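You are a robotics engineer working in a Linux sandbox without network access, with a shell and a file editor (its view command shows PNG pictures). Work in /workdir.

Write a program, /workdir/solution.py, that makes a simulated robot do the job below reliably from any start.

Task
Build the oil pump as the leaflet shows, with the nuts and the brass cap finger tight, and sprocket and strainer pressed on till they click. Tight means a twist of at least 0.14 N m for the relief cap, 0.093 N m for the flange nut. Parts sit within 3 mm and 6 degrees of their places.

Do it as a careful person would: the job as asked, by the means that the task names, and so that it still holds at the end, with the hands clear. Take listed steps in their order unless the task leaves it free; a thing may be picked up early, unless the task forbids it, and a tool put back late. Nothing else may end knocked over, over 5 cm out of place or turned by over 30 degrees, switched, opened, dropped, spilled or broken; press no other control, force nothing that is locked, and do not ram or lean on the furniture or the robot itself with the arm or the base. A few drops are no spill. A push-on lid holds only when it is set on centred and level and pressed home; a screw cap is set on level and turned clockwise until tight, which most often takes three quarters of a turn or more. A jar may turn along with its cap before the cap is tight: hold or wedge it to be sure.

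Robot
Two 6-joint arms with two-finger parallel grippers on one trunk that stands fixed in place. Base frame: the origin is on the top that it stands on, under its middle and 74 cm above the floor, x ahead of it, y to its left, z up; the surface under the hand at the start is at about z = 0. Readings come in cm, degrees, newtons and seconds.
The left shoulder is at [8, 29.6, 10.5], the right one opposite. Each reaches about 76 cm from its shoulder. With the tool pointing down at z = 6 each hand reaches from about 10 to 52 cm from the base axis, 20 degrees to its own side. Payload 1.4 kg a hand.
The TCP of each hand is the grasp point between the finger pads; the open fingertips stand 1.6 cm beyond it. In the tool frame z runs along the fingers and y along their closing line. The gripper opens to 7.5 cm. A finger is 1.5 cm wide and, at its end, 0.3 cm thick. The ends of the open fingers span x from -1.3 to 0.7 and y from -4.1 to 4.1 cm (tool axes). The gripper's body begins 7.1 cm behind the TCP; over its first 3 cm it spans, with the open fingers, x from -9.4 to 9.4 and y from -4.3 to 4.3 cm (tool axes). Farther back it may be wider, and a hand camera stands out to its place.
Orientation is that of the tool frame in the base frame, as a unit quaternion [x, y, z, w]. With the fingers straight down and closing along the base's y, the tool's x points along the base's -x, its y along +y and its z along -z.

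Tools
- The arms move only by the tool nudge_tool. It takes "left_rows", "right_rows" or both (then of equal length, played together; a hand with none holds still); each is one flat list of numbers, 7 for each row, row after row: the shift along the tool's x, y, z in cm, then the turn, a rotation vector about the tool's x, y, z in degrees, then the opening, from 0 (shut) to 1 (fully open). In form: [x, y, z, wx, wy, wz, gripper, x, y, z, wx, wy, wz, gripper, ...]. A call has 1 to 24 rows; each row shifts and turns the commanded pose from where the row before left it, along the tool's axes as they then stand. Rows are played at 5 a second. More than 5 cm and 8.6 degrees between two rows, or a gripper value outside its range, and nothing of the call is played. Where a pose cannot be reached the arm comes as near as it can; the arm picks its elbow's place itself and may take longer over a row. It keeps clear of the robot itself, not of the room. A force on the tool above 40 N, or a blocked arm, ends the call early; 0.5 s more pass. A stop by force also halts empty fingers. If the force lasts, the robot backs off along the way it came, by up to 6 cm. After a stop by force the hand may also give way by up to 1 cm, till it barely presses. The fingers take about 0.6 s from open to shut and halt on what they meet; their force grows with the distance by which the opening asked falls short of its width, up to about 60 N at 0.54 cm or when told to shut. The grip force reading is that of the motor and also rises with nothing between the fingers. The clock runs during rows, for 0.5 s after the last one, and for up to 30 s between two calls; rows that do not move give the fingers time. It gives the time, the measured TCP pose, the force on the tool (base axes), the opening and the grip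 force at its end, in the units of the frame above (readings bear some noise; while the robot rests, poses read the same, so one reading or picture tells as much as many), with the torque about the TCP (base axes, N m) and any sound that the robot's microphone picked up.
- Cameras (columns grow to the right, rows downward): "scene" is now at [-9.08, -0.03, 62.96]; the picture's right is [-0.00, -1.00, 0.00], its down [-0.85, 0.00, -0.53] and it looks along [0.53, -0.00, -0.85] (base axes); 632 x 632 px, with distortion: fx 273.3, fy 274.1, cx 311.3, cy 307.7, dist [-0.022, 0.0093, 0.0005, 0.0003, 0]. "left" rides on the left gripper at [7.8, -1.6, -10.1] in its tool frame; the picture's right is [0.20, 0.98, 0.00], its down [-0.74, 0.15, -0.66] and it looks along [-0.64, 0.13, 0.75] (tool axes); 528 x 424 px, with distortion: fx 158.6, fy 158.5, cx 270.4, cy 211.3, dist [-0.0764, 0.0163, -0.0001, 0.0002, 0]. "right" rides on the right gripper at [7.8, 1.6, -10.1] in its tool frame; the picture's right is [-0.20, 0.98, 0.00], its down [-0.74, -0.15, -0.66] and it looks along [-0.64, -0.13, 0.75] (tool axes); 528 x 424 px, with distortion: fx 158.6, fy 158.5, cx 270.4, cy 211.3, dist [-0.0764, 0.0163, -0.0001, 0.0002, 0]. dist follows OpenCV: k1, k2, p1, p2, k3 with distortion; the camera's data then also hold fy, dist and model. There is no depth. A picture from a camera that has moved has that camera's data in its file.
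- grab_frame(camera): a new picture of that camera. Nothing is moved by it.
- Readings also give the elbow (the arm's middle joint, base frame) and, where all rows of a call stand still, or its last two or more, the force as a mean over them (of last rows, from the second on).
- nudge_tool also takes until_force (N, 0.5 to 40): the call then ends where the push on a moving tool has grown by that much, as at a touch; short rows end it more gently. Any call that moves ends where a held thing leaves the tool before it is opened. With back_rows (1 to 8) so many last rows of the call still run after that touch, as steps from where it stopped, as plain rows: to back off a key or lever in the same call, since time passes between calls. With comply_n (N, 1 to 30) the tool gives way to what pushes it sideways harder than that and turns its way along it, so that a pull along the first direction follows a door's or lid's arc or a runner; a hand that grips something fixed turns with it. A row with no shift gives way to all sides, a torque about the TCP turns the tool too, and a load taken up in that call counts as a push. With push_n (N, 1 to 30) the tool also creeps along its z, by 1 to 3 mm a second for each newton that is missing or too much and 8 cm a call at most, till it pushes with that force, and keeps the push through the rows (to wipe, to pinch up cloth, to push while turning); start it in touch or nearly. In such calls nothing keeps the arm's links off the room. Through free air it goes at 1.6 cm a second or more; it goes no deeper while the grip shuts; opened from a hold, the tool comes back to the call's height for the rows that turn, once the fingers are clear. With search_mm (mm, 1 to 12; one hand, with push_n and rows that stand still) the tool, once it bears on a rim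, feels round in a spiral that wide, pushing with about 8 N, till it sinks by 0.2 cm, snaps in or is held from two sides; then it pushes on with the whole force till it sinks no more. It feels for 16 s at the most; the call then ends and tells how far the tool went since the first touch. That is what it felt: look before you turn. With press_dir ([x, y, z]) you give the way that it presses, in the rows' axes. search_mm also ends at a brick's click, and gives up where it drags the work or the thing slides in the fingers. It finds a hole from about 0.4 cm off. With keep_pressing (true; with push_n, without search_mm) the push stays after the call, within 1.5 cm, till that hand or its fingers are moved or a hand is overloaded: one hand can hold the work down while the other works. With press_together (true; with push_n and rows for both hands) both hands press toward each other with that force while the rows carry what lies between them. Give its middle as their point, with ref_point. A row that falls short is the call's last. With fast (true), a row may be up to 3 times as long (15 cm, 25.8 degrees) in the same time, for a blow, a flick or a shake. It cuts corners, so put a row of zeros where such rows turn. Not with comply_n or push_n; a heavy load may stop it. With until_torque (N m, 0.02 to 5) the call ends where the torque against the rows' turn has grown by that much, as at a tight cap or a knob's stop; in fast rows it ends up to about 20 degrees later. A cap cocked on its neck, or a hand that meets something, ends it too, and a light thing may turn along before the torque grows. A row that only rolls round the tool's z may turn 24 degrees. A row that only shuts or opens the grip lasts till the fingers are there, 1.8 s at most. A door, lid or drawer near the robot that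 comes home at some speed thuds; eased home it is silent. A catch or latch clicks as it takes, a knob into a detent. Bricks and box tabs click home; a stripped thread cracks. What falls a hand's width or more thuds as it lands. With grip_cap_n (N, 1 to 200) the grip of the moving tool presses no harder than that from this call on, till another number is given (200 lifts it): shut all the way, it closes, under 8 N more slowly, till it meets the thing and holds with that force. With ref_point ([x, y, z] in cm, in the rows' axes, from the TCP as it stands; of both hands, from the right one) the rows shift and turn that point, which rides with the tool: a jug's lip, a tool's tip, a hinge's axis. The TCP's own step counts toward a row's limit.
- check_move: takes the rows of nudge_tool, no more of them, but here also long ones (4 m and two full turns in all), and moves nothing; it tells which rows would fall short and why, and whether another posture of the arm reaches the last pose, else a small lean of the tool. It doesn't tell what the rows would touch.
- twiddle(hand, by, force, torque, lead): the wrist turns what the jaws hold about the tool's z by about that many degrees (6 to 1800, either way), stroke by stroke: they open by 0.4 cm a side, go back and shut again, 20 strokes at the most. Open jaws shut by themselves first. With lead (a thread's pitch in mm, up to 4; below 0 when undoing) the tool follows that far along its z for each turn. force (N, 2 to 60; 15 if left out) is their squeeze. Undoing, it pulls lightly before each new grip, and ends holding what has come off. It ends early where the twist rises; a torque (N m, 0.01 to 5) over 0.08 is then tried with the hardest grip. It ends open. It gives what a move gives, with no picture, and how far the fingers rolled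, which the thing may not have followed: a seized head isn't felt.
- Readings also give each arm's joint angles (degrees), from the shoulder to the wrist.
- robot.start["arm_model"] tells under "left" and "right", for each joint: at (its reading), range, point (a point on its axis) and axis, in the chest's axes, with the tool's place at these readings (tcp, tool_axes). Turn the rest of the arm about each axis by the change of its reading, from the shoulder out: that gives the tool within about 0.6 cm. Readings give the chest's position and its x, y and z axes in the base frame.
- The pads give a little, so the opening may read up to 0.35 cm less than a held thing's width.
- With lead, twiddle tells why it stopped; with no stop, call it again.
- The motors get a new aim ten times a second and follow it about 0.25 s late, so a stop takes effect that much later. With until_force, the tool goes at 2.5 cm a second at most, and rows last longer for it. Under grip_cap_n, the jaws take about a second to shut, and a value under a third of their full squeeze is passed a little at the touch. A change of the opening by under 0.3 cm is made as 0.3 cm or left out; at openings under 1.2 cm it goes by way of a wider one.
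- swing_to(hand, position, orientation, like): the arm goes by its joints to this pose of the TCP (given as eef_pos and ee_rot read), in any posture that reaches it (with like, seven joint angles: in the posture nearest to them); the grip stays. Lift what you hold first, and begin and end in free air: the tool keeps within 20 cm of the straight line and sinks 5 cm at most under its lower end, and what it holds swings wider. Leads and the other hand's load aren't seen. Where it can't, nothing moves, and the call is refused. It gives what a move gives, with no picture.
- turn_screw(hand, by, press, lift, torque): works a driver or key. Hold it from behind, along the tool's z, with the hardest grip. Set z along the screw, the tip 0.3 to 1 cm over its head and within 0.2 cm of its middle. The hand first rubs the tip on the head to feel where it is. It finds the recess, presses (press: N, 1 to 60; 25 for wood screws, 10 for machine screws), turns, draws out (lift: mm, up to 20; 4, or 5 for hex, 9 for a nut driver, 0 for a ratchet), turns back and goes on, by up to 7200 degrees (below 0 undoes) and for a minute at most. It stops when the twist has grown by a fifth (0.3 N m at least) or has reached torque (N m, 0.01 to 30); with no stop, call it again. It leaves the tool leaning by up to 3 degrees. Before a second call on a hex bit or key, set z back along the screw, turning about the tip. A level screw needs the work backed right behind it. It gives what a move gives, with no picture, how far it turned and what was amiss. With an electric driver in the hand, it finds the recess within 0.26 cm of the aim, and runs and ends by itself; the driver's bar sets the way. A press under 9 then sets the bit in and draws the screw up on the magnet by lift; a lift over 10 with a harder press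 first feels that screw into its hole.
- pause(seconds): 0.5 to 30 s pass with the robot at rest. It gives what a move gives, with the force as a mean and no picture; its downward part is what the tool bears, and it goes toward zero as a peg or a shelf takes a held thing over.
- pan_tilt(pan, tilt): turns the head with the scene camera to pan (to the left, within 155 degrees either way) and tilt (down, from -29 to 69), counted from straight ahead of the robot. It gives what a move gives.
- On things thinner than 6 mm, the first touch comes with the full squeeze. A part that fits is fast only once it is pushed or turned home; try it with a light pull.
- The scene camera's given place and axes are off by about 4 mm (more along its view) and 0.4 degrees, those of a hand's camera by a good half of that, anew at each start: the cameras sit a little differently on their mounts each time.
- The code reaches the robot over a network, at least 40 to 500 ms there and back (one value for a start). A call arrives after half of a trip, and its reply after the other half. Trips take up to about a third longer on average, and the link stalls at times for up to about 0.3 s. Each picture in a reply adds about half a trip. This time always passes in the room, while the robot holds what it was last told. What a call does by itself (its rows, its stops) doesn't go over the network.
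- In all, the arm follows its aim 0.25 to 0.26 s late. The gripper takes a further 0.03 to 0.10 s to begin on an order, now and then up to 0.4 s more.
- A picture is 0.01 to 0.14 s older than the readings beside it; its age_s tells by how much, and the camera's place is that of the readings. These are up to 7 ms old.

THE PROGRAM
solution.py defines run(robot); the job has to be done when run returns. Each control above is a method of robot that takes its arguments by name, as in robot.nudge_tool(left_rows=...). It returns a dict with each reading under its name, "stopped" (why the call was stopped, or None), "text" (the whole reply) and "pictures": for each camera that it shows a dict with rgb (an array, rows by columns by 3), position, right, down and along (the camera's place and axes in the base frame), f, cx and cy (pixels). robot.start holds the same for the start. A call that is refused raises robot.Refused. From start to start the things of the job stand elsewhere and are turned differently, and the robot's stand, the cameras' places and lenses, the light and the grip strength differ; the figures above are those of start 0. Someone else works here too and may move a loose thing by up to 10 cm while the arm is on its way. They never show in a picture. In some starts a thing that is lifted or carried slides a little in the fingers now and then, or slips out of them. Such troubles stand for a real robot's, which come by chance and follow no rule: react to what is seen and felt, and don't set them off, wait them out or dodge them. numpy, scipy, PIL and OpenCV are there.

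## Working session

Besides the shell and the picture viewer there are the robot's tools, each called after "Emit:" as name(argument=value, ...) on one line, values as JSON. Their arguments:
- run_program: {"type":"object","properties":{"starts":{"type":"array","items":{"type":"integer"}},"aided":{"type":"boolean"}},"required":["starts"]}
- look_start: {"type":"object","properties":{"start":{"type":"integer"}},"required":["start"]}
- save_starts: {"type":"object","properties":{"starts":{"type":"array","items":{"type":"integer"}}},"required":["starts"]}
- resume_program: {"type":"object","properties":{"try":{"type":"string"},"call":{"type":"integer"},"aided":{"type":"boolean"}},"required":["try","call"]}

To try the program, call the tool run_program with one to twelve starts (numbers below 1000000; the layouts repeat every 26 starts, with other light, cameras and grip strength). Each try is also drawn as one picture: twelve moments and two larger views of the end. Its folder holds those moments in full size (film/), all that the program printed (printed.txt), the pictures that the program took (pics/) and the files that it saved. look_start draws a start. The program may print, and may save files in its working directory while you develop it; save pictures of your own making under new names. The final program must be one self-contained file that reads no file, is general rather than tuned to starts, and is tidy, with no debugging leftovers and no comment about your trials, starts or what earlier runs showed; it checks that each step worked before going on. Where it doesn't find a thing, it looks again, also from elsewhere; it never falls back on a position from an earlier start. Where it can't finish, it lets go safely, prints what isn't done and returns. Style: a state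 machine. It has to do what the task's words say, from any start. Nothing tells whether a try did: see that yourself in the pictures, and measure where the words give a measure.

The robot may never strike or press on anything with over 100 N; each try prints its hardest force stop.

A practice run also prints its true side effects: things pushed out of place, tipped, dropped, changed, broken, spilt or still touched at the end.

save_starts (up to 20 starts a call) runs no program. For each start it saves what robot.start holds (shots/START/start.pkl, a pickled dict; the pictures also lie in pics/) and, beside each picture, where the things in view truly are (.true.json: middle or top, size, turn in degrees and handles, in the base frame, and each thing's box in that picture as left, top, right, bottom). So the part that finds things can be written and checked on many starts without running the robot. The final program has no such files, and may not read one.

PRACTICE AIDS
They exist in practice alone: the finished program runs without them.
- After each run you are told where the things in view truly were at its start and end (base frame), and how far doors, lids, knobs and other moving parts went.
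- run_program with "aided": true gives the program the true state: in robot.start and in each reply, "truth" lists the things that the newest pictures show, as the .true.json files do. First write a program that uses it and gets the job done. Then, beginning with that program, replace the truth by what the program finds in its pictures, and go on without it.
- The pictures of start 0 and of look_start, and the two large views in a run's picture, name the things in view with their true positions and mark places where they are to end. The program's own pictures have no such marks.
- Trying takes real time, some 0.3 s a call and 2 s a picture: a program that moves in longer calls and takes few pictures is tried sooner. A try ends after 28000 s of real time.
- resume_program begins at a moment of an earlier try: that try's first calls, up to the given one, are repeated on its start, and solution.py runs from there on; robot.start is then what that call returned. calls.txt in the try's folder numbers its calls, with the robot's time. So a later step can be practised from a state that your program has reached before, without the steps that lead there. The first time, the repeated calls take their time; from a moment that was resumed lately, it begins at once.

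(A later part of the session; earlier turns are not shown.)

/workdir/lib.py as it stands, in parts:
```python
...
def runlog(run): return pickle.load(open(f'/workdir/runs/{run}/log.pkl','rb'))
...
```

View /workdir/runs/032_start114/film.png

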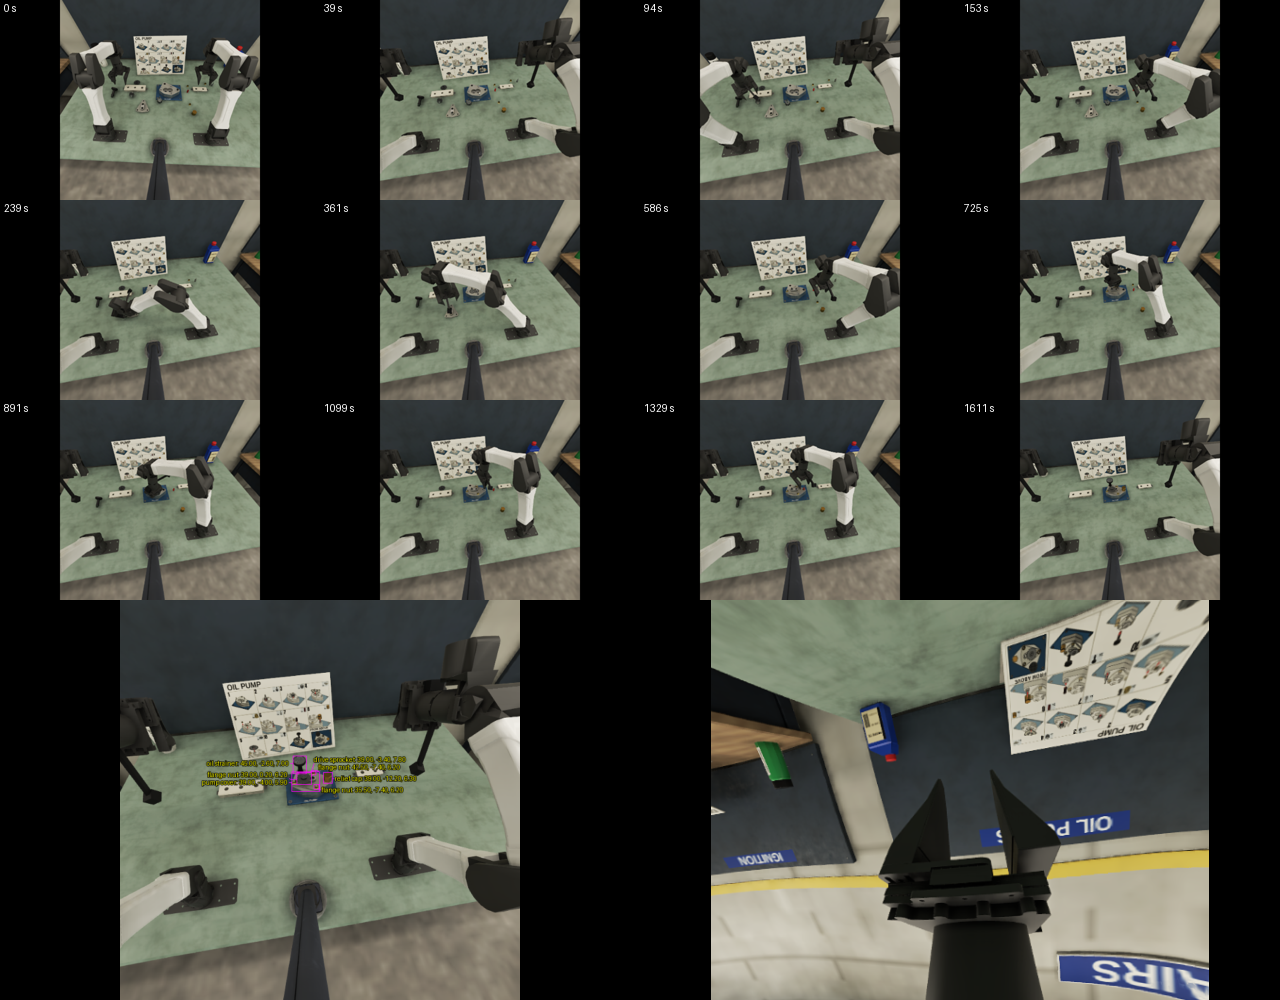

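```bash
cd /workdir && W=220 ./tr 032_start143 0 330 'bear |bearings' | head -70
```

```text
0 == GET_READY long 
52 body [28.09,39.31] -90.36 [[-1.5,.4,.2,.8,-1.9,1.3,-1.7,-.9,-.3,-.1,-.8],[.7,.1,.2,1.4,1.1,.7,-.4,-.6,-.3,.1,-.7]]
64 inspect [17,28] right [(nut,[16.74,28.67,.52],0,.74)]
82 inspect [14,39] left [(short ,[13.59,37.92,2.37],0,.78)]
90 inspect [11,48] left [(cover,[9.92,49.21,1.1],0,.81)]
98 inspect [7,64] left [(strainer,[8.32,63.65,1.59],75,.8)]
106 inspect [20,68] left [(sprocket,[20.99,68.94,.71],0,.7)]
114 inspect [24,82] left [(long ,[23.66,79.69,3.64],0,.82)]
127 inspect [4,16] left [(piston,[3.54,15.76,2.1],0,.71)]
138 inspect [15,13] right [(spring,[14.97,13.26,1.31],0,.81)]
146 inspect [24,14] right [(nut,[24.76,13.38,.52],0,.77)]
154 inspect [24,6] right [(nut,[23.35,5.23,.53],0,.73)]
162 inspect [19,1] right [(cap,[18.41,-.06,1.43],0,.81)]
172 inspect [24,80] left [(long ,[23.71,79.53,3.67],0,.81)]
174 grasp left lean 22.5 w 1.4 3.2 merit 3.26 q [-71,52,43,59,90,1] [-27,-15,130,40,90,2] to [28.1,40.91,1.2]
174 == TAKE long 
186 took [.85,.85,.85,.85,.82] 1.3 slip [.13,-0,-.05]
186 == SET_IN long 
190 inhand [.74,.74,.74] 1.3 [-.03,.01,-.02,-.04,.02,.1]
200 inhand [.72,.73,.73] 1.3 [.01,0,-.02,-0,.08,-.05]
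214 lowered [.09,.04,.25] -> [.09,.11,-2.35,.39,-.75,-.23] [-.9,-.3,9.9,.08]
215 inhand [.67,.72,.72] 1.3 [.01,-0,-.01,.02,.17,-.2]
215 height 1.15 .14 1.06 (T,[29,41.6,4.9],36,0)
215 == LET_GO long 
218 == CHECK long 
219 seated [.81,.81,.81,.81] (215,1.22,[-.01,.01,.02,-.05,-.1,-.04]) (T,[29,41.6,4.9],36,0)
230 inspect [14,38] left [(short ,[13.61,37.89,2.39],0,.78)]
232 grasp left lean 7.5 w 1.4 3.2 merit -1.15 q [-59,-17,136,66,87,20] [61,32,80,69,95,-65] to [29,-1,0]
232 == TAKE short 
236 !!  the short  is no longer where it was seen [take:2014,find_again:1988]
247 !!  there is no short  to be gripped where it was seen []
278 inspect [16,55] left [(cover,[9.91,49.24,1.01],0,.77)]
286 inspect [18,46] left [(cover,[9.9,49.23,1.07],0,.81),(short ,[17.5,45.15,1.85],90,.64)]
297 inspect [18,45] left [(cover,[9.94,49.24,1.07],0,.81),(short ,[17.43,44.97,1.85],90,.61)]
299 grasp left lean 60 w 1.4 3.2 merit -1.1 q [-58,31,100,78,85,1] [54,-7,149,-24,94,3] to [29,-1,0]
299 == TAKE short 
309 took [.65,.65,.65,.46,.62] 1.3 slip [-.02,0,-.05]
309 == SET_DOWN short 
313 inhand [.68,.7,.69] 1.3 [.06,-0,.04,-.08,-.11,.09]
329 lowered [-.07,.16,.08] -> [.67,-.99,-.28,-2.82,-2.08,.08] [-.7,0,2.5,.01]
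```

```bash
cd /workdir && cat src/p5_find.py; sed -n 1,66p src/p30_models.py
```

```text
# ---------------------------------------------------------------------------
# Finding things in pictures
# ---------------------------------------------------------------------------

CHANCE_SUPPORT, CERTAIN_SUPPORT, PLAIN_SUPPORT, CERTAIN_LEAD = 0.3, 0.47, 0.55, 18
PART_LEVEL, INSPECTED_RADIUS = 1.2, 3.5
COLOURED = (LEAFLET, NUT, CAP, SPRING)


def patches(mask, least):
    """The outlines, in pixels, of the connected patches of a mask."""
    outlines, _ = cv2.findContours(mask.astype(np.uint8), cv2.RETR_LIST, cv2.CHAIN_APPROX_NONE)
    return [outline[:, 0] for outline in outlines if -cv2.contourArea(outline, oriented=True) > least]


def best_fit(solid, poses, view, doubt, pivot=None, others=(), tries=3000):
    """The best fit of a solid near any of some poses."""
    fits = [fit(solid, start, [view], doubt, pivot, others, expected=pose)
            for pose in poses for start in search(solid, pose, view, doubt, pivot, others, tries, 1 + tries // 1000)]
    return max(fits, key=lambda found: found.support, default=None)


def find_body(view):
    """The pump body's pose, starting from its blue plate, which may show in two pieces."""
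    pieces = [view.on_level(outline, PLATE_TOP)[:, :2].astype(np.float32)
              for outline in patches(view.colours[..., 1] < -0.5, 30)]
    plates = []
    for pair in itertools.combinations_with_replacement([p for p in pieces if np.abs(p).max() < 90], 2):
        middle, sides, angle = cv2.minAreaRect(np.vstack(pair))
        plate = shift(*middle, 0) @ turn_z(angle + 90 * (sides[0] < sides[1]))
        plates.append((length(np.subtract((max(sides), min(sides)), PLATE_SIZE)), plate))
    poses = [plate @ turn_z(angle) @ shift(-PLATE_MIDDLE[0], -PLATE_MIDDLE[1], 0)
             for misfit, plate in sorted(plates, key=lambda entry: entry[0])[:2] if misfit < 4 for angle in (0, 180)]
    found = best_fit(BODY, poses, view, (0.8, 0.8, 0.01, 0.01, 0.01, 4))
    return found.pose if found and found.support > 0.5 else None


def find_leaflet(view, body):
    """The pose of the leaflet: a light sheet somewhere behind the pump, with darker things all round it."""
    greyer, _, lighter = np.moveaxis(view.colours, -1, 0)
    votes = cv2.blur(np.where((greyer > 0.05) & (lighter > -0.1), 1, -1).astype(np.float32) * view.usable, (5, 5))
    foot, head = (ring[:2] for ring in LEAFLET_SHEET.rings())
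    across, up = (share[:, None] for share in combinations(*[np.r_[-0.06, np.linspace(0.04, 0.96, 14), 1.06]] * 2))
    points = foot[0] + across * (foot[1] - foot[0]) + up * (head[0] - foot[0])
    weights = np.where(np.maximum(np.abs(across - 0.5), np.abs(up - 0.5)) < 0.5, 1, -2)
    x, y, heading = combinations(np.arange(-20, 21, 1.5), np.arange(6, 30, 1.5), np.arange(-20, 21, 4))
    poses = body @ shift(x, y, 0) @ turn_z(heading)
    best = np.argmax(view.sample(view.project(apply(poses, points)), votes) @ weights)
    found = best_fit(LEAFLET, [poses[best]], view, (1.0, 1.0, 0.6, 0.4, 0.4, 3), others=[(BODY, body)])
    foot = view.on_level([view.project(found.pose[:3, 3])], 0)[0]
    return shift(foot) @ turn_z(bearing(found.pose[:3, 0])) if found.support > 0.65 else None


def resting_pivot(solid, pose):
    """A level frame in the middle of a part; if the part lies, x runs along it."""
    return shift(apply(pose, solid.middle)) @ turn_z(bearing(pose[:3, 2]))


def resting_doubt(kind, pose, place, heading):
    if 20 < tilt_of(pose) < 160:
        return covariance((place, place, 0.12, 3, 4, heading))
    return covariance((place, place, 0.06, 0.3, 0.3, heading if kind.period else 0.1))


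def landings(view, pixel, kind, pose, shapes):
    """The shifts that take a resting pose along the line of sight through a pixel onto the bench or onto a shape."""
    middle = apply(pose, kind.solid.middle)
    heights = np.arange(0, PLATE_TOP + 0.2 if kind.colour == GREY else STUD_TOP + 0.2, 0.1)
    feet = view.on_level([pixel], heights[:, None] + middle[2]) - middle[2] * UP
    sunk = np.any([solid.contains(apply(inverse(place), feet + 0.05 * UP)) for solid, place in shapes], 0)
    borne = np.any([solid.contains(apply(inverse(place), feet - 0.06 * UP)) for solid, place in shapes], 0)
    return shift(feet[(heights == 0) | (borne & ~sunk)] - middle * (1, 1, 0))


def nudged(view, solid, pose, pixels):
    """A pose, moved on its level so that the solid moves by some pixels in the view."""
    middle = apply(pose, solid.middle)
    return shift(view.on_level([view.project(middle) + pixels], middle[2])[0] - middle) @ pose


def match_silhouette(view, solid, pose, votes, centre):
    """The greatest sum of votes, which lie round a centre, under a solid's silhouette, and the pose that gives it."""
    polygons = view.polygons(solid, pose) or [np.zeros((1, 1, 2), np.int32)]
    left, top, wide, high = cv2.boundingRect(np.vstack(polygons))
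    if max(wide, high) > len(votes):
        return 0.0, pose
    template = np.zeros((high, wide), np.float32)
    for polygon in polygons:
        cv2.fillConvexPoly(template, polygon - (left, top), 1)
    skip = np.maximum((len(votes) - np.array([wide, high])) // 2 - len(votes) // 6, 0)
    sums = cv2.matchTemplate(votes[skip[1]:len(votes) - skip[1], skip[0]:len(votes) - skip[0]], template, cv2.TM_CCORR)
    _, best, _, place = cv2.minMaxLoc(sums)
    return best, nudged(view, solid, pose, centre - len(votes) // 2 + skip + place - (left, top))


def centred(view, solid, pose, centre):
    pixels = view.project(apply(pose, solid.corners))
    return nudged(view, solid, pose, centre - (pixels.min(0) + pixels.max(0)) / 2)


def guesses(view, blob, unseen, kinds, shapes):
    """Kinds and poses whose silhouette is like a blob of pixels, each with how like it is, up to 1."""
    left, top, wide, high = cv2.boundingRect(blob.astype(np.uint8))
    centre, size = np.array([left + wide // 2, top + high // 2]), max(wide, high) * 3 // 2 + 6
    found = []
    for kind in kinds:
        own = blob & (view.foreground == kind.colour)
        if np.sum(~grown(~own, 1)) < 0.1 * blob.sum():
            continue
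        votes = np.where(own, 1, np.where(unseen | (view.foreground >= 0), -0.1, -1)).astype(np.float32)
        votes = cv2.getRectSubPix(votes, (2 * size + 1,) * 2, centre.astype(float))
        for poses in (landing @ group for group in kind.resting_poses
                      for landing in landings(view, centre, kind, group[0], shapes)):
            matches = [match_silhouette(view, kind.solid, centred(view, kind.solid, pose, centre), votes, centre)
                       for pose in poses]
            least = 0.75 * max(total for total, _ in matches)
            sums, poses = zip(*(match_silhouette(view, kind.solid, pose, votes, centre) if total > least
                                else (total, pose) for total, pose in matches))
            picked = []
            for k in np.argsort(sums)[::-1]:
                if sums[k] > 0.88 * max(sums) and all(abs(wrap(k - other, len(sums))) > 1 for other in picked):
                    picked.append(k)
            found += [(sums[k] / own.sum(), kind, poses[k]) for k in picked[:8]]
    best = max((guess[0] for guess in found), default=0)
    return [guess for guess in found if guess[0] > 0.7 * best > 0]


def share_hidden(view, unseen, solid, pose):
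    silhouette = view.covered_by([(solid, pose)])
    return np.sum(silhouette & unseen) / (silhouette.sum() + 1)


def identify(views, blob, unseen, kinds, shapes):
    """The part that best explains a blob in the first view and the edges there in all of them, or None."""
    options = [(-np.inf, None)]
    for likeness, kind, pose in guesses(views[0], blob, unseen, kinds, shapes):
        solid, pivot = kind.solid, resting_pivot(kind.solid, pose)
        doubt = resting_doubt(kind, pose, 0.15 + solid.radius / 20, 8)
        first = best_fit(solid, [pose], views[0], doubt, pivot, shapes, 1000)
        fits = [first] + [best_fit(solid, [first.pose], view, resting_doubt(kind, pose, 0.2, 2), pivot, shapes, 300)
                          for view in views[1:] if first.support > CHANCE_SUPPORT]
        count = sum(found.count for found in fits)
        support = sum(found.support * found.count for found in fits) / (count + 1)
        merit = likeness ** 2 * (support - CHANCE_SUPPORT) * count * solid.spacing
        needed = 0.45 - 0.2 * likeness
        if count > 20 and support > needed + min(share_hidden(views[0], unseen, solid, first.pose) / 2, 0.2):
            options.append((merit * (1.0 if round(tilt_of(pose)) == kind.tilts[0] else 0.9),
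                            Thing(solid, first.pose, kind, support, support > CERTAIN_SUPPORT)))
    return max(options, key=lambda option: option[0])[1]


def tell_gears_apart(views, gear, kinds, shapes):
    """Which gear it is and which way round it lies: only the lengths of the shaft's ends tell."""
    flipped = gear.pose @ shift(0, 0, GEAR_WHEEL.low + GEAR_WHEEL.high) @ turn_x(180)
    twins = [(kind, pose) for kind in (LONG, SHORT) for pose in (gear.pose, flipped)
             if kind in kinds and min(abs(tilt_of(pose) - tilt) for tilt in kind.tilts) < 22]
    if len(twins) < 2:
        return gear
    pivot, scores = resting_pivot(*gear.shape), np.zeros(len(twins))
    for view in views:
        seen = best_fit(gear.solid, [gear.pose], view, resting_doubt(gear.kind, gear.pose, 0.2, 2), pivot, shapes, 1000)
        fits = [fit(kind.solid, seen.pose @ inverse(gear.pose) @ pose, [view], (0.1, 0.1, 0.1, 2, 2, 2), pivot, shapes,
                    (2, 1.5, 1.5)) for kind, pose in twins]
        votes = np.where(view.foreground >= 0, 1, -1) * ~blind_spots(view, shapes, 0.3)
        pixel_area = length(view.eye - gear.middle) ** 2 / np.prod(view.focal)
        scores += [(found.support - CERTAIN_SUPPORT) * found.count
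                   + 5 * pixel_area * votes[view.covered_by([(kind.solid, found.pose)])].sum()
                   for (kind, _), found in zip(twins, fits)]
    kind, pose = twins[scores.argmax()]
    return Thing(kind.solid, pose, kind, gear.support, gear.certain and np.diff(np.sort(scores))[-1] > CERTAIN_LEAD)


def hidden_by(view, shapes, margin):
    """The pixels that show some shapes or come within a margin of them."""
    nudges = shift(*circle(margin, corners=4).T, 0)
    return grown(view.covered_by([(solid, nudge @ pose) for solid, pose in shapes for nudge in nudges]), 2)


def blind_spots(view, fixtures, margin):
    """The pixels in which no loose part would stand out; before grey things brass and red ones do."""
    body = next(pose for solid, pose in fixtures if solid is BODY)
    warmer = cv2.GaussianBlur(view.colours[..., 1], (0, 0), 1)
    grey = [(BODY_BUT_BLUE if solid is BODY else solid, pose) for solid, pose in fixtures if solid not in COLOURED]
    return ((view.usable == 0) | np.any(np.abs(apply(inverse(body), view.places(0))[..., :2]) > BENCH_TOP, -1)
            | hidden_by(view, [(solid, pose) for solid, pose in fixtures if solid in COLOURED], margin)
            | hidden_by(view, grey, margin) & ~grown(warmer > 0.65, 1)
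            | hidden_by(view, [(BODY, body)], margin) & grown(warmer < -0.27, 1))


def blobs(view, unseen):
    """Yields the blobs that stand out from the bench and have the size of parts, each with its place."""
    mask = grown(~grown(unseen | (view.foreground < 0), 1), 1)
    _, labels, stats, centres = cv2.connectedComponentsWithStats(mask.astype(np.uint8))
    for label in 1 + np.argsort(-stats[1:, cv2.CC_STAT_AREA]):
        place = view.on_level([centres[label]], PART_LEVEL)[0]
        distance, depth = length(place - view.eye), (place - view.eye) @ view.pose[:3, 2]
        if 1.2 < stats[label, cv2.CC_STAT_AREA] * depth ** 3 / distance / np.prod(view.focal) < 250:
            yield labels == label, place


def blob_at(view, unseen, place):
    """The largest blob that reaches to near a place, or None."""
    near = np.linalg.norm(view.places(PART_LEVEL)[..., :2] - place[:2], axis=-1) < INSPECTED_RADIUS
    return next((blob for blob, _ in blobs(view, unseen) if np.any(blob & near)), None)


def find_parts(views, place, kinds, fixtures):
    """The parts that lie near a place, going by the blobs in the first of the views."""
    parts, shapes = [], list(fixtures)
    unseen = blind_spots(views[0], shapes, 0.3)
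    for _ in range(6):
        blob = blob_at(views[0], unseen, place)
        if blob is None:
            break
        part = identify(views, blob, unseen, kinds, shapes)
        if part:
            parts.append(tell_gears_apart(views, part, kinds, shapes) if part.kind in (LONG, SHORT) else part)
            shapes.append(parts[-1].shape)
            blob = grown(views[0].covered_by(shapes[-1:]), 4)
        unseen |= blob
    return parts
# ---------------------------------------------------------------------------
# The pump. Its frame lies on the bench under the middle between the gears, with
# x toward the relief valve; each part's frame lies at its foot, on its axis.
# ---------------------------------------------------------------------------

WORKPLACE, BENCH_TOP = np.array([56.0, 35.0]), np.array([66.0, 41.0])
SHAFTS = ((-1.6, 0.0), (1.6, 0.0))
STUDS = ((-5.2, 0.0), (2.4, 3.5), (2.4, -3.5))
VALVE = (7.2, 0.0)
PORT = (-2.4, 6.0)
PLATE_SIZE, PLATE_MIDDLE = (19.6, 15.0), (1.0, 1.32)
PLATE_TOP, POCKET_FLOOR, BODY_TOP, VALVE_TOP, STUD_TOP = 0.77, 2.58, 4.8, 5.57, 6.95
COVER_PLATE = 0.8


def body_outline(inset):
    return hull(*(circle(radius - inset, x, y) for radius, x, y in (
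        (1.27, -5.24, 0), (1.49, 2.38, -3.28), (1.76, 7.14, 0.02), (1.7, -2.35, 5.92), (1.39, -2.5, -2.29))))


PLATE_LAYERS = [
    Layer(rectangle(*PLATE_SIZE, *PLATE_MIDDLE), 0, PLATE_TOP - 0.13, shows=(FAINT, FAINT, HIDDEN)),
    Layer(rectangle(*np.subtract(PLATE_SIZE, 0.15), *PLATE_MIDDLE), PLATE_TOP - 0.13, PLATE_TOP,
          shows=(HIDDEN, FAINT, HIDDEN))]
METAL_LAYERS = [
    *(Layer(circle(0.72, PLATE_MIDDLE[0] + x, PLATE_MIDDLE[1] + y), PLATE_TOP, PLATE_TOP + 0.12,
            shows=(CLEAR, FAINT, HIDDEN)) for x in (-8.6, 8.6) for y in (-6.3, 6.3)),
    *(Layer(circle(0.55, PLATE_MIDDLE[0] + x, PLATE_MIDDLE[1] + y), PLATE_TOP + 0.12, PLATE_TOP + 0.55,
            shows=(HIDDEN, HIDDEN, HIDDEN)) for x in (-8.6, 8.6) for y in (-6.3, 6.3)),
    Layer(body_outline(0), PLATE_TOP, BODY_TOP - 0.07, shows=(HIDDEN, CLEAR, HIDDEN)),
    Layer(body_outline(0.07), BODY_TOP - 0.07, BODY_TOP, shows=(HIDDEN, FAINT, HIDDEN)),
    Layer(circle(1.0, *VALVE), BODY_TOP, VALVE_TOP, shows=(CLEAR, FAINT, FAINT)),
    *(Layer(circle(0.38, *stud), BODY_TOP, STUD_TOP, shows=(CLEAR, FAINT, FAINT)) for stud in STUDS),
    *(bore(circle(1.99, *shaft), POCKET_FLOOR, BODY_TOP) for shaft in SHAFTS),
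    *(bore(circle(0.73, *shaft), PLATE_TOP, POCKET_FLOOR) for shaft in SHAFTS),
    bore(circle(0.71, *VALVE), 1.0, VALVE_TOP),
    bore(circle(0.815, *PORT), 1.0, BODY_TOP)]
BODY = Solid(PLATE_LAYERS + METAL_LAYERS, 0.25)
BODY_BUT_BLUE = Solid([Layer(rectangle(5.2, 0.8, 0, -5.6), PLATE_TOP - 0.1, PLATE_TOP), *METAL_LAYERS], 5)

GEAR_WHEEL = Layer(toothed(10, ((1.2, 0.21), (1.55, 0.2), (1.91, 0.07))), 1.42, 3.58, shows=(CLEAR, CLEAR, FAINT))
GEAR_FOOT = turned(((0, 0.58), (0.12, 0.7), (1.42, 0.7)))
LONG_GEAR = Solid([*GEAR_FOOT, GEAR_WHEEL,
                   *turned(((3.58, 0.7), (5.7, 0.7), (5.8, 0.6), (5.8, 0.49), (7.28, 0.49), (7.4, 0.37)))])
SHORT_GEAR = Solid([*GEAR_FOOT, GEAR_WHEEL, *turned(((3.58, 0.7), (4.68, 0.7), (4.8, 0.58)))])
COVER = Solid([
    Layer(hull(*(circle(1.07, *stud) for stud in STUDS), *(circle(2.55, *shaft) for shaft in SHAFTS)), 0, COVER_PLATE),
    Layer(hull(*(circle(1.16, *shaft) for shaft in SHAFTS)), COVER_PLATE, 2.2, shows=(FAINT, CLEAR, FAINT)),
    *(bore(circle(0.47, *stud), 0, COVER_PLATE) for stud in STUDS),
    *(bore(circle(0.74, *shaft), 0, 2.2) for shaft in SHAFTS)], 0.2)
NUT = Solid([*turned(((0, 0.85), (0.1, 0.85), (0.26, 0.72))),
             Layer(circle(0.745, corners=6), 0.26, 1.05, shows=(CLEAR, CLEAR, FAINT)),
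             bore(circle(0.41), 0, 1.05)], 0.1)
PISTON = Solid(turned(((0, 0.58), (0.1, 0.68), (1.9, 0.68), (1.96, 0.62), (1.96, 0.3), (4.1, 0.3), (4.2, 0.2))), 0.1,
               band=(0.77, 0.96, 0.68))
SPRING = Solid([*turned(((0, 0.6), (2.6, 0.6))), bore(circle(0.44), 0.01, 2.6)], 0.1)
CAP = Solid([Layer(circle(1.52, corners=6), 0, 2.83, shows=(CLEAR, FAINT, CLEAR)),
             Layer(circle(1.52, corners=6), 2.83, 2.9, circle(1.43, corners=6), shows=(FAINT, FAINT, FAINT)),
             bore(circle(1.03), 0, 2.6)])
SPROCKET = Solid([Layer(toothed(18, ((2.33, 0.255), (2.7, 0.055))), 0, 0.38, shows=(FAINT, CLEAR, HIDDEN)),
                  Layer(circle(1.08), 0.38, 1.4), bore(circle(0.55), 0, 1.4)])
STRAINER = Solid(turned(((0, 0.66), (0.15, 0.81), (1.5, 0.81), (1.5, 1.08), (1.75, 1.08), (1.75, 0.81), (5.47, 0.81),
                         (6.5, 2.4), (7.4, 2.4))))

LARGE_RACK = Solid([Layer(rectangle(17.0, 5.66), 0, 1.6, shows=(FAINT, CLEAR, FAINT)),
                    Layer(rectangle(20.6, 2.4), 0, 0.3, shows=(HIDDEN, HIDDEN, HIDDEN)),
```

```bash
cd /workdir && W=220 ./tr 032_start143 329 460 'bear |bearings' | head -40; python3 - <<'E'
import sys; sys.path.insert(0,'/workdir')
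from lib import *
last=None
for i,(n,k,o,p) in enumerate(runlog('032_start143')):
    for t in o.get('truth',[]):
        if t['name']=='short shaft gear':
            cur=(t['centre'],t['yaw'],t['tilt'])
            if cur!=last and i<470: print(i,n,cur)
            last=cur
E
cat dev/state.py | head -70; ls dev
```

```text
329 lowered [-.07,.16,.08] -> [.67,-.99,-.28,-2.82,-2.08,.08] [-.7,0,2.5,.01]
353 inspect [29,-1] left [(short ,[29.74,-1.76,2.37],0,.73)]
355 grasp left lean 7.5 w 1.4 3.2 merit 8.18 q [50,30,81,60,90,16] [-20,-3,120,55,88,-11] to [28.08,37.71,1.2]
355 == TAKE short 
367 took [.74,.74,.74,.74,.74] 1.3 slip [-0,-0,-.07]
367 == SET_IN short 
371 inhand [.65,.67,.67] 1.3 [.04,0,-.02,-.01,-.06,-.06]
384 inhand [.62,.65,.65] 1.3 [.02,.01,-.03,-.03,.03,1.05]
397 lowered [.05,.01,.31] -> [.05,.15,-2.38,.16,-.99,.22] [.9,-.2,11.4,-.01]
398 inhand [.67,.68,.68] 1.3 [.01,.01,-.01,-.03,.15,.55]
398 height 1.13 .09 1.04 (T,[29,38.4,3.8],161,180)
398 == LET_GO short 
401 == CHECK short 
402 seated [.67,.67,.67,.67] (178,1.16,[0,.02,-.04,-.17,-.01,-1.18]) (T,[29,38.4,3.8],161,180)
414 inspect [10,49] left [(cover,[9.96,49.2,1.07],0,.79)]
416 grasp left lean 0 w 2.35 4.15 merit -1.01 q [-70,-1,127,52,89,-32] [-14,-8,123,64,89,-105] to [28.09,39.31,4.8]
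416 == TAKE cover
426 took [.75,.75,.75,.75,.71] 2.33 slip [.02,0,-.03]
426 == SET_IN cover
429 inhand [.66,.65,.64] 2.33 [.05,0,-.02,.01,-.82,-.67]
434 inhand [.69,.68,.68] 2.33 [.04,0,-.06,.02,-0,.19]
448 lowered [.11,-0,.37] -> [.1,.11,-2.25,.43,-1.04,.26] [2.2,-.7,11.6,.04]
449 inhand [.65,.66,.67] 2.33 [.01,-.03,-.03,-.01,-.65,.03]
449 height 4.77 .03 4.78 (T,[29,41,5.9],-90,0)
449 == LET_GO cover
452 == CHECK cover
453 seated [.69,.69,.69,.69] (339,4.77,[-.04,.01,-.09,.04,-.43,-.17]) (T,[29,41,5.9],-90,0)
13 grab_frame ([14.6, 38.5, 2.4], 128.0, 0)
234 nudge_tool ([18.8, 45.8, 1.9], 155.0, 91)
235 swing_to ([18.5, 45.7, 1.8], 151.0, 90)
308 nudge_tool ([18.5, 45.6, 1.8], 150.0, 90)
309 nudge_tool ([18.7, 45.9, 3.1], 153.0, 91)
311 nudge_tool ([38.0, 25.6, 16.5], 159.0, 155)
312 nudge_tool ([29.6, 0.5, 2.7], 118.0, 177)
314 nudge_tool ([29.7, 0.3, 2.4], 118.0, 178)
315 nudge_tool ([29.8, 0.1, 2.4], 118.0, 178)
316 nudge_tool ([30.0, 0.0, 2.7], 118.0, 179)
317 nudge_tool ([30.1, 0.0, 2.7], 118.0, 179)
318 nudge_tool ([30.1, -0.1, 2.7], 118.0, 179)
319 nudge_tool ([30.0, 0.0, 2.7], 118.0, 179)
320 nudge_tool ([30.1, -0.1, 2.8], 118.0, 179)
321 nudge_tool ([30.2, -0.2, 2.8], 118.0, 179)
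322 nudge_tool ([30.1, -0.1, 2.5], 118.0, 179)
323 nudge_tool ([30.1, -0.1, 2.4], 118.0, 179)
324 nudge_tool ([30.2, -0.3, 2.4], 118.0, 180)
325 nudge_tool ([30.3, -0.4, 2.4], 118.0, 179)
326 nudge_tool ([30.4, -0.6, 2.4], 118.0, 179)
327 nudge_tool ([30.5, -0.7, 2.4], 118.0, 178)
328 nudge_tool ([30.7, -0.9, 2.4], 118.0, 178)
329 nudge_tool ([30.8, -1.0, 2.4], 118.0, 177)
331 nudge_tool ([30.8, -1.1, 2.4], 118.0, 180)
367 nudge_tool ([30.6, -0.9, 3.7], 118.0, 179)
369 nudge_tool ([27.9, 36.3, 8.4], 162.0, 179)
370 nudge_tool ([28.5, 38.2, 8.0], 162.0, 179)
372 nudge_tool ([28.7, 38.4, 7.8], 162.0, 179)
373 nudge_tool ([28.9, 38.4, 7.7], 162.0, 179)
374 nudge_tool ([28.9, 38.3, 7.7], 162.0, 179)
375 nudge_tool ([28.9, 38.4, 7.8], 162.0, 179)
376 nudge_tool ([28.9, 38.4, 7.7], 162.0, 179)
377 nudge_tool ([29.0, 38.3, 7.7], 162.0, 179)
378 nudge_tool ([29.0, 38.3, 6.2], 162.0, 180)
379 nudge_tool ([28.9, 38.4, 6.3], 160.0, 180)
380 nudge_tool ([28.9, 38.4, 6.3], 160.0, 179)
381 nudge_tool ([29.0, 38.4, 6.4], 160.0, 179)
382 nudge_tool ([29.1, 38.3, 6.4], 160.0, 179)
383 nudge_tool ([28.8, 38.4, 6.2], 160.0, 180)
385 nudge_tool ([29.0, 38.4, 6.3], 161.0, 179)
386 nudge_tool ([29.1, 38.4, 6.4], 161.0, 179)
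387 nudge_tool ([29.0, 38.3, 6.3], 161.0, 179)
388 nudge_tool ([29.1, 38.4, 6.3], 161.0, 179)
389 nudge_tool ([29.0, 38.4, 6.1], 161.0, 179)
390 nudge_tool ([28.9, 38.4, 5.5], 161.0, 179)
391 nudge_tool ([28.9, 38.4, 5.1], 161.0, 179)
392 nudge_tool ([28.9, 38.4, 4.8], 161.0, 178)
393 nudge_tool ([28.9, 38.4, 4.4], 161.0, 179)
394 nudge_tool ([28.9, 38.4, 3.9], 161.0, 179)
395 nudge_tool ([29.0, 38.4, 3.8], 161.0, 179)
396 nudge_tool ([29.0, 38.4, 3.8], 161.0, 178)
397 nudge_tool ([29.0, 38.4, 3.8], 161.0, 180)
"""Rebuilds a Job offline from a run's looks and trace."""
import sys,re,ast,os; os.environ['OMP_NUM_THREADS']=os.environ['OPENBLAS_NUM_THREADS']='1'; sys.path.insert(0,'/workdir')
import lib,time
from lib import *
class Robot:
    class Refused(Exception): pass
    def check_move(s,**k): return {'text':'every row is in reach'}
    def __init__(s,o): s.start=o
def state(run,call):
    L=runlog(run); l=[x for x in looks(run) if x['call']<=call][-1]
    rd={}
    for n,k,o,p in L[:call+1]: rd.update(o)
    job=Job(Robot(rd)); b=job.bench
    errs=ast.literal_eval(re.search(r'body .*? (\[\[.*\]\])',open(f'/workdir/runs/{run}/trace.txt').read())[1])
    for a,e in zip(b.arms,errs):
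        a.errors[:11]=e
        if length(a.aim-PARKED)<6: a.aim=PARKED.copy()
    KS={k.solid:k for k in KINDS}; b.fixed=[]
    for s,p in shp(l['fixed']):
        if s is ARM_FOOT: continue
        b.fixed.append(Thing(s,p,KS.get(s),leeway={LEAFLET:.7,LARGE_RACK:.2,SMALL_RACK:.2}.get(s,0)))
        if s is BODY: b.body=b.fixed[-1]
    b.bounds.append(Thing(BACK_WALL,b.body.pose))
    b.loose=[Thing(s,p,KS[s]) for s,p in shp(l['loose'])]
    job.to_do=list(STEPS[-l['todo']:])
    return job
def near(job,xy): return min(job.bench.loose,key=lambda t:length(t.middle[:2]-xy))
NAMES={id(v):k for k,v in vars(lib).items() if isinstance(v,Solid)}
def why(b,a,q,opening,load=None,ignore=()):
    centres,radii=a.balls_at(q[None],opening,load); centres=centres[0]; out={}
    def put(n,g): out[n]=(round(float(g.min()),1),int(g.argmin()))
    put('table',centres[:,2]-radii)
    up=unit(centres[1]-centres[0]); fs=centres-centres[0]+8*up
    g=np.linalg.norm(np.cross(fs,up),axis=-1)-4.8-radii; g[:LINK_BALLS]=9; put('upperarm',g)
    g=np.linalg.norm(fs,axis=-1)-7.3-radii; g[:LINK_BALLS]=9; put('shoulder',g)
    for t in b.fixed+b.loose+b.feet+b.bounds:
        if t in ignore: continue
        g=t.solid.distance(apply(inverse(t.pose),centres))-radii-t.leeway
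        if t in b.feet: g[:UPPER_ARM_BALLS]=9
        n=NAMES[id(t.solid)]
        if n not in out or g.min()<out[n][0]: put(n,g)
    for o in b.arms:
        if o is not a:
            p,s=o.balls_at(PARKED,FULL_OPENING); put('other',(np.linalg.norm(centres[:,None]-p,axis=-1)-s).min(1)-radii-1.5)
    out['guard']=(round(float(guard_gap(a.side,q,opening)),1),0)
    return sorted(out.items(),key=lambda kv:kv[1][0])[:3]
def options(job,t,n=6,emin=-3):
    b=job.bench; tools,widths,merits,sure=grips(t.kind); w=widths.min()+.6
    for a in b.arms:
        q=a.joints_at(t.pose@tools); e=ease(q); ok=np.flatnonzero((e>emin)&((t.pose@tools)[:,2,2]<-.3))
        print(a.name,len(ok))
        if not len(ok): continue
        c=b.clearance(a,q[ok],w,ignore=[t]); eb=ease(a.joints_at(backed_off(t.pose@tools[ok])))
        for k in np.argsort(-np.minimum(e[ok]/4,c))[:n]: print('  ',round(180-float(tilt_of(tools[ok[k]]))),widths[ok[k]],q[ok[k]].round(),e[ok[k]].round(1),eb[k].round(1),c[k].round(2),why(b,a,q[ok[k]],w,ignore=[t]))
ba.py
ba2.py
c1.py
c2.py
c3.py
cal1.py
cal2.py
cal3.py
cal4.py
cal5.py
cal6.py
cal7.py
cal8.py
d1.py
d2.py
d3.py
d4.py
d5.py
d6.py
d7.py
drift.py
ends.py
err.py
ev.py
fake.py
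fing.py
guard.py
guardfit.py
idf.py
ih.py
ih2.py
ih3.py
lag.py
leans.py
odd.py
only.py
parts.py
peek.py
rec.py
replay.py
selfc.py
state.py
trace.py
tw.py
x1.py
x2.py
x3.py
x4.py
x5.py
x_cal.py
x_self.py
x_self2.py
xb.py
```

```bash
cd /workdir && cat lib.py | head -80; cat dev/tw.py | head -50; sed -n 1,140p src/p4_view.py
```

```text
import glob
from tools import *
for f in sorted(glob.glob('/workdir/src/p[0-9]*.py')):
    exec(compile(open(f).read(),f,'exec'))
def draw(view,items,scale=3,margin=12,others=(),box=None,g=.7):
    px=[]
    for i,(s,T) in enumerate(items):
        o=Outline(view,s,T,[it for j,it in enumerate(items) if j!=i]+list(others)); px.append(o.place(T)[1])
    allp=np.vstack(px)
    H,W=view.rgb.shape[:2]
    if box is None:
        if len(allp)==0: allp=np.array([[0,0],[W,H]])
        lo=np.maximum(allp.min(0)-margin,0).astype(int);hi=np.minimum(allp.max(0)+margin,[W,H]).astype(int)
    else: lo,hi=np.maximum(np.array(box[:2]),0).astype(int),np.minimum(np.array(box[2:]),[W,H]).astype(int)
    if scale>20: scale=scale/max(hi-lo)
    im=cv2.resize(gam(view.rgb[lo[1]:hi[1],lo[0]:hi[0]],g),None,fx=scale,fy=scale,interpolation=cv2.INTER_CUBIC)
    cols=[(255,0,0),(0,255,255),(255,255,0),(255,0,255),(0,255,0)]
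    for i,p in enumerate(px):
        for u in (p-lo+.5)*scale-.5: cv2.circle(im,(int(round(u[0]*8)),int(round(u[1]*8))),6,cols[i%5],-1,cv2.LINE_AA,3)
    return im if H==632 else im[::-1,::-1].copy()
from scipy.spatial import cKDTree
def bundle(build,P,free,obs,rounds=(3,2,2,1.5,1.5),verbose=True):
    """obs: list of dict(view,pose,doubt,pivot,expected,others,key)"""
    P=dict(P)
    for reach in rounds:
        M={}
        for key in {k for o in obs for k in o.get('keys',[None])}:
            bb=(lambda p: build(p,key)) if key is not None else build
            S=bb(P);D=[]
            for k in free:
                S2=bb({**P,k:P[k]+.02})
                d,i=cKDTree(np.c_[S2.points,S2.along*2,S2.faces[0]*.2]).query(np.c_[S.points,S.along*2,S.faces[0]*.2])
                e=S2.points[i]-S.points;e-=S2.along[i]*np.sum(e*S2.along[i],1)[:,None];e/=.02
                e[np.linalg.norm(e,axis=1)>2]=0;D.append(e)
            M[key]=S,np.stack(D,-1)
        H=np.eye(len(free))*100;g=np.zeros(len(free));sup=[]
        for o in obs:
            vs=o.get('views') or [o['view']];SD=[M[k] for k in o.get('keys',[None]*len(vs))]
            f=fit([x[0] for x in SD],o['pose'],vs,o['doubt'],o.get('pivot'),o.get('others',()),reaches=(reach+1,reach),expected=o['expected']);o['pose']=f.pose;o['support']=f.support;sup.append(f.support)
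            ols=[(Outline(v,S,f.pose,o.get('others',())),D) for v,(S,D) in zip(vs,SD)];ols=[x for x in ols if len(x[0].index)>4]
            if not ols: continue
            pts,gain,way,w,DD=(np.concatenate(c) for c in zip(*[ol.measure(f.pose,reach)+(D[ol.index],) for ol,D in ols]))
            w=w/(1+(way/(.4*reach))**2)**2
            pv=o.get('pivot'); pv=shift(o['expected'][:3,3]) if pv is None else pv
            gl=gain@pv[:3,:3];A=np.c_[gl,np.radians(np.cross(apply(inverse(pv),pts),gl))];B=np.einsum('ni,nik->nk',gain@f.pose[:3,:3],DD)
            K=np.diag(1/np.square(o['doubt']));st=inverse(pv)@f.pose@inverse(o['expected'])@pv;st=np.r_[st[:3,3],turn_of(st)]
            Haa=A.T@(A*w[:,None])+K;Hab=A.T@(B*w[:,None])
            H+=B.T@(B*w[:,None])-Hab.T@np.linalg.solve(Haa,Hab);g+=B.T@(w*way)-Hab.T@np.linalg.solve(Haa,A.T@(w*way)-K@st)
        st=np.linalg.solve(H,g)
        for k,s in zip(free,st): P[k]=round(float(P[k]+np.clip(s,-.2,.2)),3)
        if verbose: print(reach,np.mean(sup).round(3),np.abs(st).max().round(3),end=' | ')
    print()
    return P
def toolpose(o,h):
    T=shift(o[h+'_eef_pos']);T[:3,:3]=Rot.from_quat(o[h+'_ee_rot']).as_matrix();return T
def mount0(h):
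    sg=1 if h=='right' else -1
    T=shift(7.8,1.6*sg,-10.1);r=unit([-.203*sg,.979,0]);a=unit([-.643,-.1333*sg,.7543]);T[:3,:3]=Rot.from_matrix(np.c_[r,np.cross(a,r),a]).as_matrix();return T
def calib_mount(h,V):
    vs=[];ss=[]
    for k,c,o in V:
        v=View(c);v.pose=mount0(h);v.usable[268:]=0;vs.append(v);ss.append(fingers(round(o[h+'_grip_width'],1)))
    f=fit(ss,np.eye(4),vs,[.17,.17,.17,.12,.12,.12],shift(v.eye),reaches=(6,5,3,2,1.5,1.5))
    return inverse(f.pose)@mount0(h)
def mask_own(v,M,w):
    keep=v.pose;v.pose=M;v.usable[258:]=0
    for sg in (-1,1):
        for k in range(3):
            P=[(x,sg*(w/2+y),z) for z,b,f,i,o in FINGER[k:k+2] for x in (b,f) for y in (i,o)]
            if k==0: P+=[(.7,sg*(w/2+y),-6.5) for y in (.3,2.5)]
            cv2.fillConvexPoly(v.usable,cv2.convexHull(np.round(v.project(np.array(P))).astype(np.int32)),0)
    v.usable=cv2.erode(v.usable,np.ones((3,3),np.uint8));v.pose=keep
def handview(k,c,o,M):
    v=View(c);v.pose=toolpose(o,k)@M[k];mask_own(v,M[k],o[k+'_grip_width']);return v
def survey_run(s): return ('008' if s<12 else '009' if s<24 else '010')+f'_start{s}'
def all_truth(run):
    out=[]
    for n,kw,o,P in pickle.load(open(f'runs/{run}/log.pkl','rb')):
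        for t in o.get('truth',[]):
            if not any(u['name']==t['name'] and length(np.subtract(u['centre'],t['centre']))<1 for u in out): out.append(t)
import sys,os; os.environ['OMP_NUM_THREADS']=os.environ['OPENBLAS_NUM_THREADS']='1'; sys.path.insert(0,'/workdir')
from lib import *
cv2.setNumThreads(1)
def one(run):
    L=looks(run);out=[]
    for i,l in enumerate(L):
        if l['by'][-1]!='take' or l['todo']<10 or L[i-1]['by'][-1]=='take' or L[i+1]['by'][-1]!='take': continue
        ls=L[i-2:i+2];vs=[view_of(run,x) for x in ls];sh=shp(l['fixed'])
        tcp=(ls[-1]['pose']@inverse(l['mount']))[:3,3]
        for solid,pose in shp(ls[-1]['loose']):
            if solid not in (LONG_GEAR,SHORT_GEAR) or length(apply(pose,solid.middle)-tcp)>7: continue
            kind=LONG if solid is LONG_GEAR else SHORT;gear=Thing(solid,pose,kind)
            ts=[t for t in truth_at(run,l['call']) if 'gear' in t['name'] and length(t['centre']-gear.middle)<2.5]
            if not ts: continue
            t=ts[0]
            flipped = gear.pose @ shift(0, 0, GEAR_WHEEL.low + GEAR_WHEEL.high) @ turn_x(180)
            twins = [(k, p) for k in (LONG, SHORT) for p in (gear.pose, flipped) if min(abs(tilt_of(p) - tilt) for tilt in k.tilts) < 22]
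            good=[k.name==t['name'] and abs(tilt_of(p)-t['tilt'])<25 for k,p in twins]
            if sum(good)==2:
                end=[u for n,kw,o,P in runlog(run)[l['call']:l['call']+60] for u in o.get('truth',[]) if u['name']==t['name'] and u['tilt']%180<8][:1]
                if end: good=[g and (p is gear.pose)==(end[0]['tilt']<90) for g,(k,p) in zip(good,twins)]
            if t['tilt']<10: continue
            if sum(good)!=1: print(run,l['call'],t,good)
            if sum(good)!=1 or len(twins)<2: continue
            pivot=resting_pivot(*gear.shape);E=[];S=[]
            for view in vs:
                seen = best_fit(gear.solid, [gear.pose], view, resting_doubt(gear.kind, gear.pose, 0.3, 2), pivot, sh, 1000)
                fits = [fit(k.solid, seen.pose @ inverse(gear.pose) @ p, [view], (0.1, 0.1, 0.1, 2, 2, 2), pivot, sh,(2, 1.5, 1.5)) for k, p in twins]
                E.append([(f.support-.47)*f.count for f in fits])
                votes=np.where(view.foreground>=0,1,-1)*~blind_spots(view,sh,.3)
                S.append([votes[view.covered_by([(k.solid,f.pose)])].sum()*(length(view.eye-gear.middle)/view.focal[0])**2 for (k,p),f in zip(twins,fits)])
            g=good.index(True);E=np.array(E);S=np.array(S)
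            for j,(k,p) in enumerate(twins):
                if j!=g: out.append((run,l['call'],t['name'][:5],t['tilt'],k.name[:5],round(float(tilt_of(p))),(E[:,g]-E[:,j]).round().astype(int).tolist(),(S[:,g]-S[:,j]).round(1).tolist()))
    return out
from multiprocessing import Pool
R=sum(Pool(2).map(one,[d.split('/')[1] for d in sorted(glob.glob('runs/0[12]*/looks.pkl'))],1),[])
for r in sorted(R,key=lambda r:r[2:5]): print(*r)
# ---------------------------------------------------------------------------
# Pictures, and fitting shapes to the edges in them
# ---------------------------------------------------------------------------

EDGE_CONTRAST = 5.0
DIRECTIONS = 12


class View:
    """A picture with its camera; pose takes the camera's frame to the base frame."""

    def __init__(self, picture):
        self.rgb = np.asarray(picture["rgb"])
        self.image = cv2.GaussianBlur(self.rgb.astype(np.float32), (0, 0), 0.6)
        self.image *= np.clip(150 / np.percentile(self.image[:len(self.image) * 3 // 5], 70), 0.8, 1.8)
        self.focal = np.array([picture["f"], picture.get("fy", picture["f"])])
        self.centre = np.array([picture["cx"], picture["cy"]]) - 0.5
        self.lens = np.array(picture.get("dist", np.zeros(5)), float)
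        axes = np.column_stack([picture["right"], picture["down"], picture["along"]])
        self.pose = shift(picture["position"])
        self.pose[:3, :3] = Rotation.from_matrix(axes).as_matrix()
        self.usable = np.zeros(self.rgb.shape[:2], np.uint8)
        self.usable[3:-3, 3:-3] = 1

    @property
    def eye(self):
        return self.pose[:3, 3]

    def project(self, points):
        local = (np.asarray(points, float) - self.eye) @ self.pose[:3, :3]
        depth = np.maximum(local[..., 2], 1e-3)
        x, y = (np.clip(local[..., k] / depth, -4, 4) for k in (0, 1))
        k1, k2, p1, p2, k3 = self.lens
        r2 = x * x + y * y
        gain = 1 + r2 * (k1 + r2 * (k2 + r2 * k3))
        bent = np.stack([x * gain + 2 * p1 * x * y + p2 * (r2 + 2 * x * x),
                         y * gain + p1 * (r2 + 2 * y * y) + 2 * p2 * x * y], -1)
        return bent * self.focal + self.centre

    def rays(self, pixels):
        flat = ((np.asarray(pixels, float) - self.centre) / self.focal).reshape(-1, 1, 2)
        flat = cv2.undistortPointsIter(flat, np.eye(3), self.lens, None, None, (cv2.TERM_CRITERIA_COUNT, 30, 0))
        return unit(np.c_[flat[:, 0], np.ones(len(flat))]) @ self.pose[:3, :3].T

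    def on_level(self, pixels, height):
        rays = self.rays(pixels)
        return self.eye + rays * ((height - self.eye[2]) / np.minimum(rays[:, 2:], -1e-3))

    def places(self, height):
        """For every pixel the point that it shows at a height."""
        high, wide = self.usable.shape
        rows, columns = combinations(np.arange(1.5, high, 4), np.arange(1.5, wide, 4))
        return cv2.resize(self.on_level(np.c_[columns, rows], height).reshape(len(set(rows)), -1, 3), (wide, high))

    def sample(self, pixels, image=None, smooth=cv2.INTER_LINEAR):
        """Values of an image at pixels, which are given as an array of two dimensions or three."""
        image = self.image if image is None else image
        grid = np.asarray(pixels, np.float32)
        if grid.size == 0:
            return np.zeros(grid.shape[:-1] + image.shape[2:], image.dtype)
        values = cv2.remap(image, grid.reshape(len(grid), -1, 2), None, smooth)
        return values.reshape(grid.shape[:-1] + image.shape[2:])

    def shows(self, pixels):
        return self.sample(pixels, self.usable, cv2.INTER_NEAREST) > 0

    @cached_property
    def colours(self):
        """How much greyer (less green), warmer (red against blue) and lighter each pixel is than the bench."""
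        red, green, blue = np.moveaxis(np.log(self.image + 6), -1, 0)
        colours = np.stack([(red + blue) / 2 - green, red - blue, green], -1)
        bench = (np.abs(colours[..., 0] + 0.14) < 0.06) & (np.abs(colours[..., 1]) < 0.35) & (green > 4.2)
        return colours - (np.median(colours[bench], 0) if bench.sum() > 2000 else np.float32((-0.13, 0, 4.9)))

    @cached_property
    def foreground(self):
        """For each pixel the colour of the part that it may show, or -1 for the bare bench or the blue plate."""
        soft = cv2.GaussianBlur(np.log(self.image + 25), (0, 0), 0.7)
        slope = np.hypot(*(contrast(cv2.Scharr(soft, -1, *order, scale=1 / 32)) for order in ((1, 0), (0, 1))))
        edges = slope > 0.022 + 3 * np.percentile(slope[self.usable > 0], 25)
        greyer, warmer, lighter = np.moveaxis(cv2.GaussianBlur(self.colours, (0, 0), 1), -1, 0)
        blue = warmer < -0.45
        marked = ~grown(~grown(edges, 2), 3) & ~grown(blue, 3)
        marked |= ~blue & ((np.abs(greyer) > 0.065) | (warmer > 0.3) | (lighter < -1.1))
        holes, _ = ndimage.label(~marked)
        marked |= np.bincount(holes.ravel())[holes] < 150
        colour = np.where(warmer < 0.4, GREY, np.where(greyer > 0.3 * warmer, RED, BRASS))
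        return np.where(marked, colour, -1)

    def polygons(self, solid, pose):
        """Convex polygons, in whole pixels, that together cover a solid."""
        points = apply(pose, np.vstack(solid.pieces))
        ahead = unit(points - self.eye) @ self.pose[:3, 2] > 0.3
        pixels = np.round(self.project(points)).astype(np.int32)
        piece = np.repeat(np.arange(len(solid.pieces)), [len(piece) for piece in solid.pieces])
        return [cv2.convexHull(pixels[ahead & (piece == number)]) for number in np.unique(piece[ahead])]

    def covered_by(self, shapes):
        mask = np.zeros_like(self.usable)
        for solid, pose in shapes:
            for polygon in self.polygons(solid, pose):
                cv2.fillConvexPoly(mask, polygon, 1)
        return mask > 0

    def leave_out(self, centres, radii):
        """Marks the pixels that some balls cover as not usable."""
        for centre, radius in zip(centres, radii):
            if (centre - self.eye) @ self.pose[:3, 2] > radius:
                rim = apply(shift(centre) @ turn(turn_between(UP, unit(centre - self.eye))),
                            np.c_[circle(1.1 * radius, corners=12), np.zeros(12)])
                cv2.fillConvexPoly(self.usable, cv2.convexHull(self.project(rim).clip(-9999, 9999).astype(np.int32)), 0)

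    @cached_property
    def edge_distances(self):
        """For each of the directions, every pixel's distance from an edge whose normal points that way."""
        soft = cv2.GaussianBlur(self.image, (0, 0), 0.6)
        dx, dy = (cv2.Scharr(soft, -1, *order, scale=1 / 32) for order in ((1, 0), (0, 1)))
        xx, yy = contrast(dx) ** 2, contrast(dy) ** 2
        angle = np.arctan2(contrast(dx + dy) ** 2 - xx - yy, xx - yy) / 2
        size = np.sqrt(xx + yy) * 100
        edges = cv2.Canny((size * np.cos(angle)).astype(np.int16), (size * np.sin(angle)).astype(np.int16),
                          70 * EDGE_CONTRAST, 130 * EDGE_CONTRAST, L2gradient=True) > 0
        sector = angle / np.pi * DIRECTIONS
        maps = [edges & (np.abs(wrap(sector - k, DIRECTIONS)) < 1.2) for k in range(DIRECTIONS)]
        maps = np.stack([cv2.distanceTransform((~m).astype(np.uint8), cv2.DIST_L2, 3) for m in maps])
        return np.minimum(maps, 100)


class Outline:
    """The edges of a solid as one view should show them."""

    def __init__(self, view, solid, pose, others=()):
        index = solid.edges_seen_from(apply(inverse(pose), view.eye))
        self.whole = len(index)
        index = index[view.shows(view.project(apply(pose, solid.points[index])))]
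        for other, other_pose in others:
            back = inverse(other_pose)
            index = index[~other.hides(apply(back @ pose, solid.points[index]), apply(back, view.eye))]
        self.view, self.index = view, index
        self.points, self.along, self.dark_on_left = solid.points[index], solid.along[index], solid.dark_on_left[index]
```

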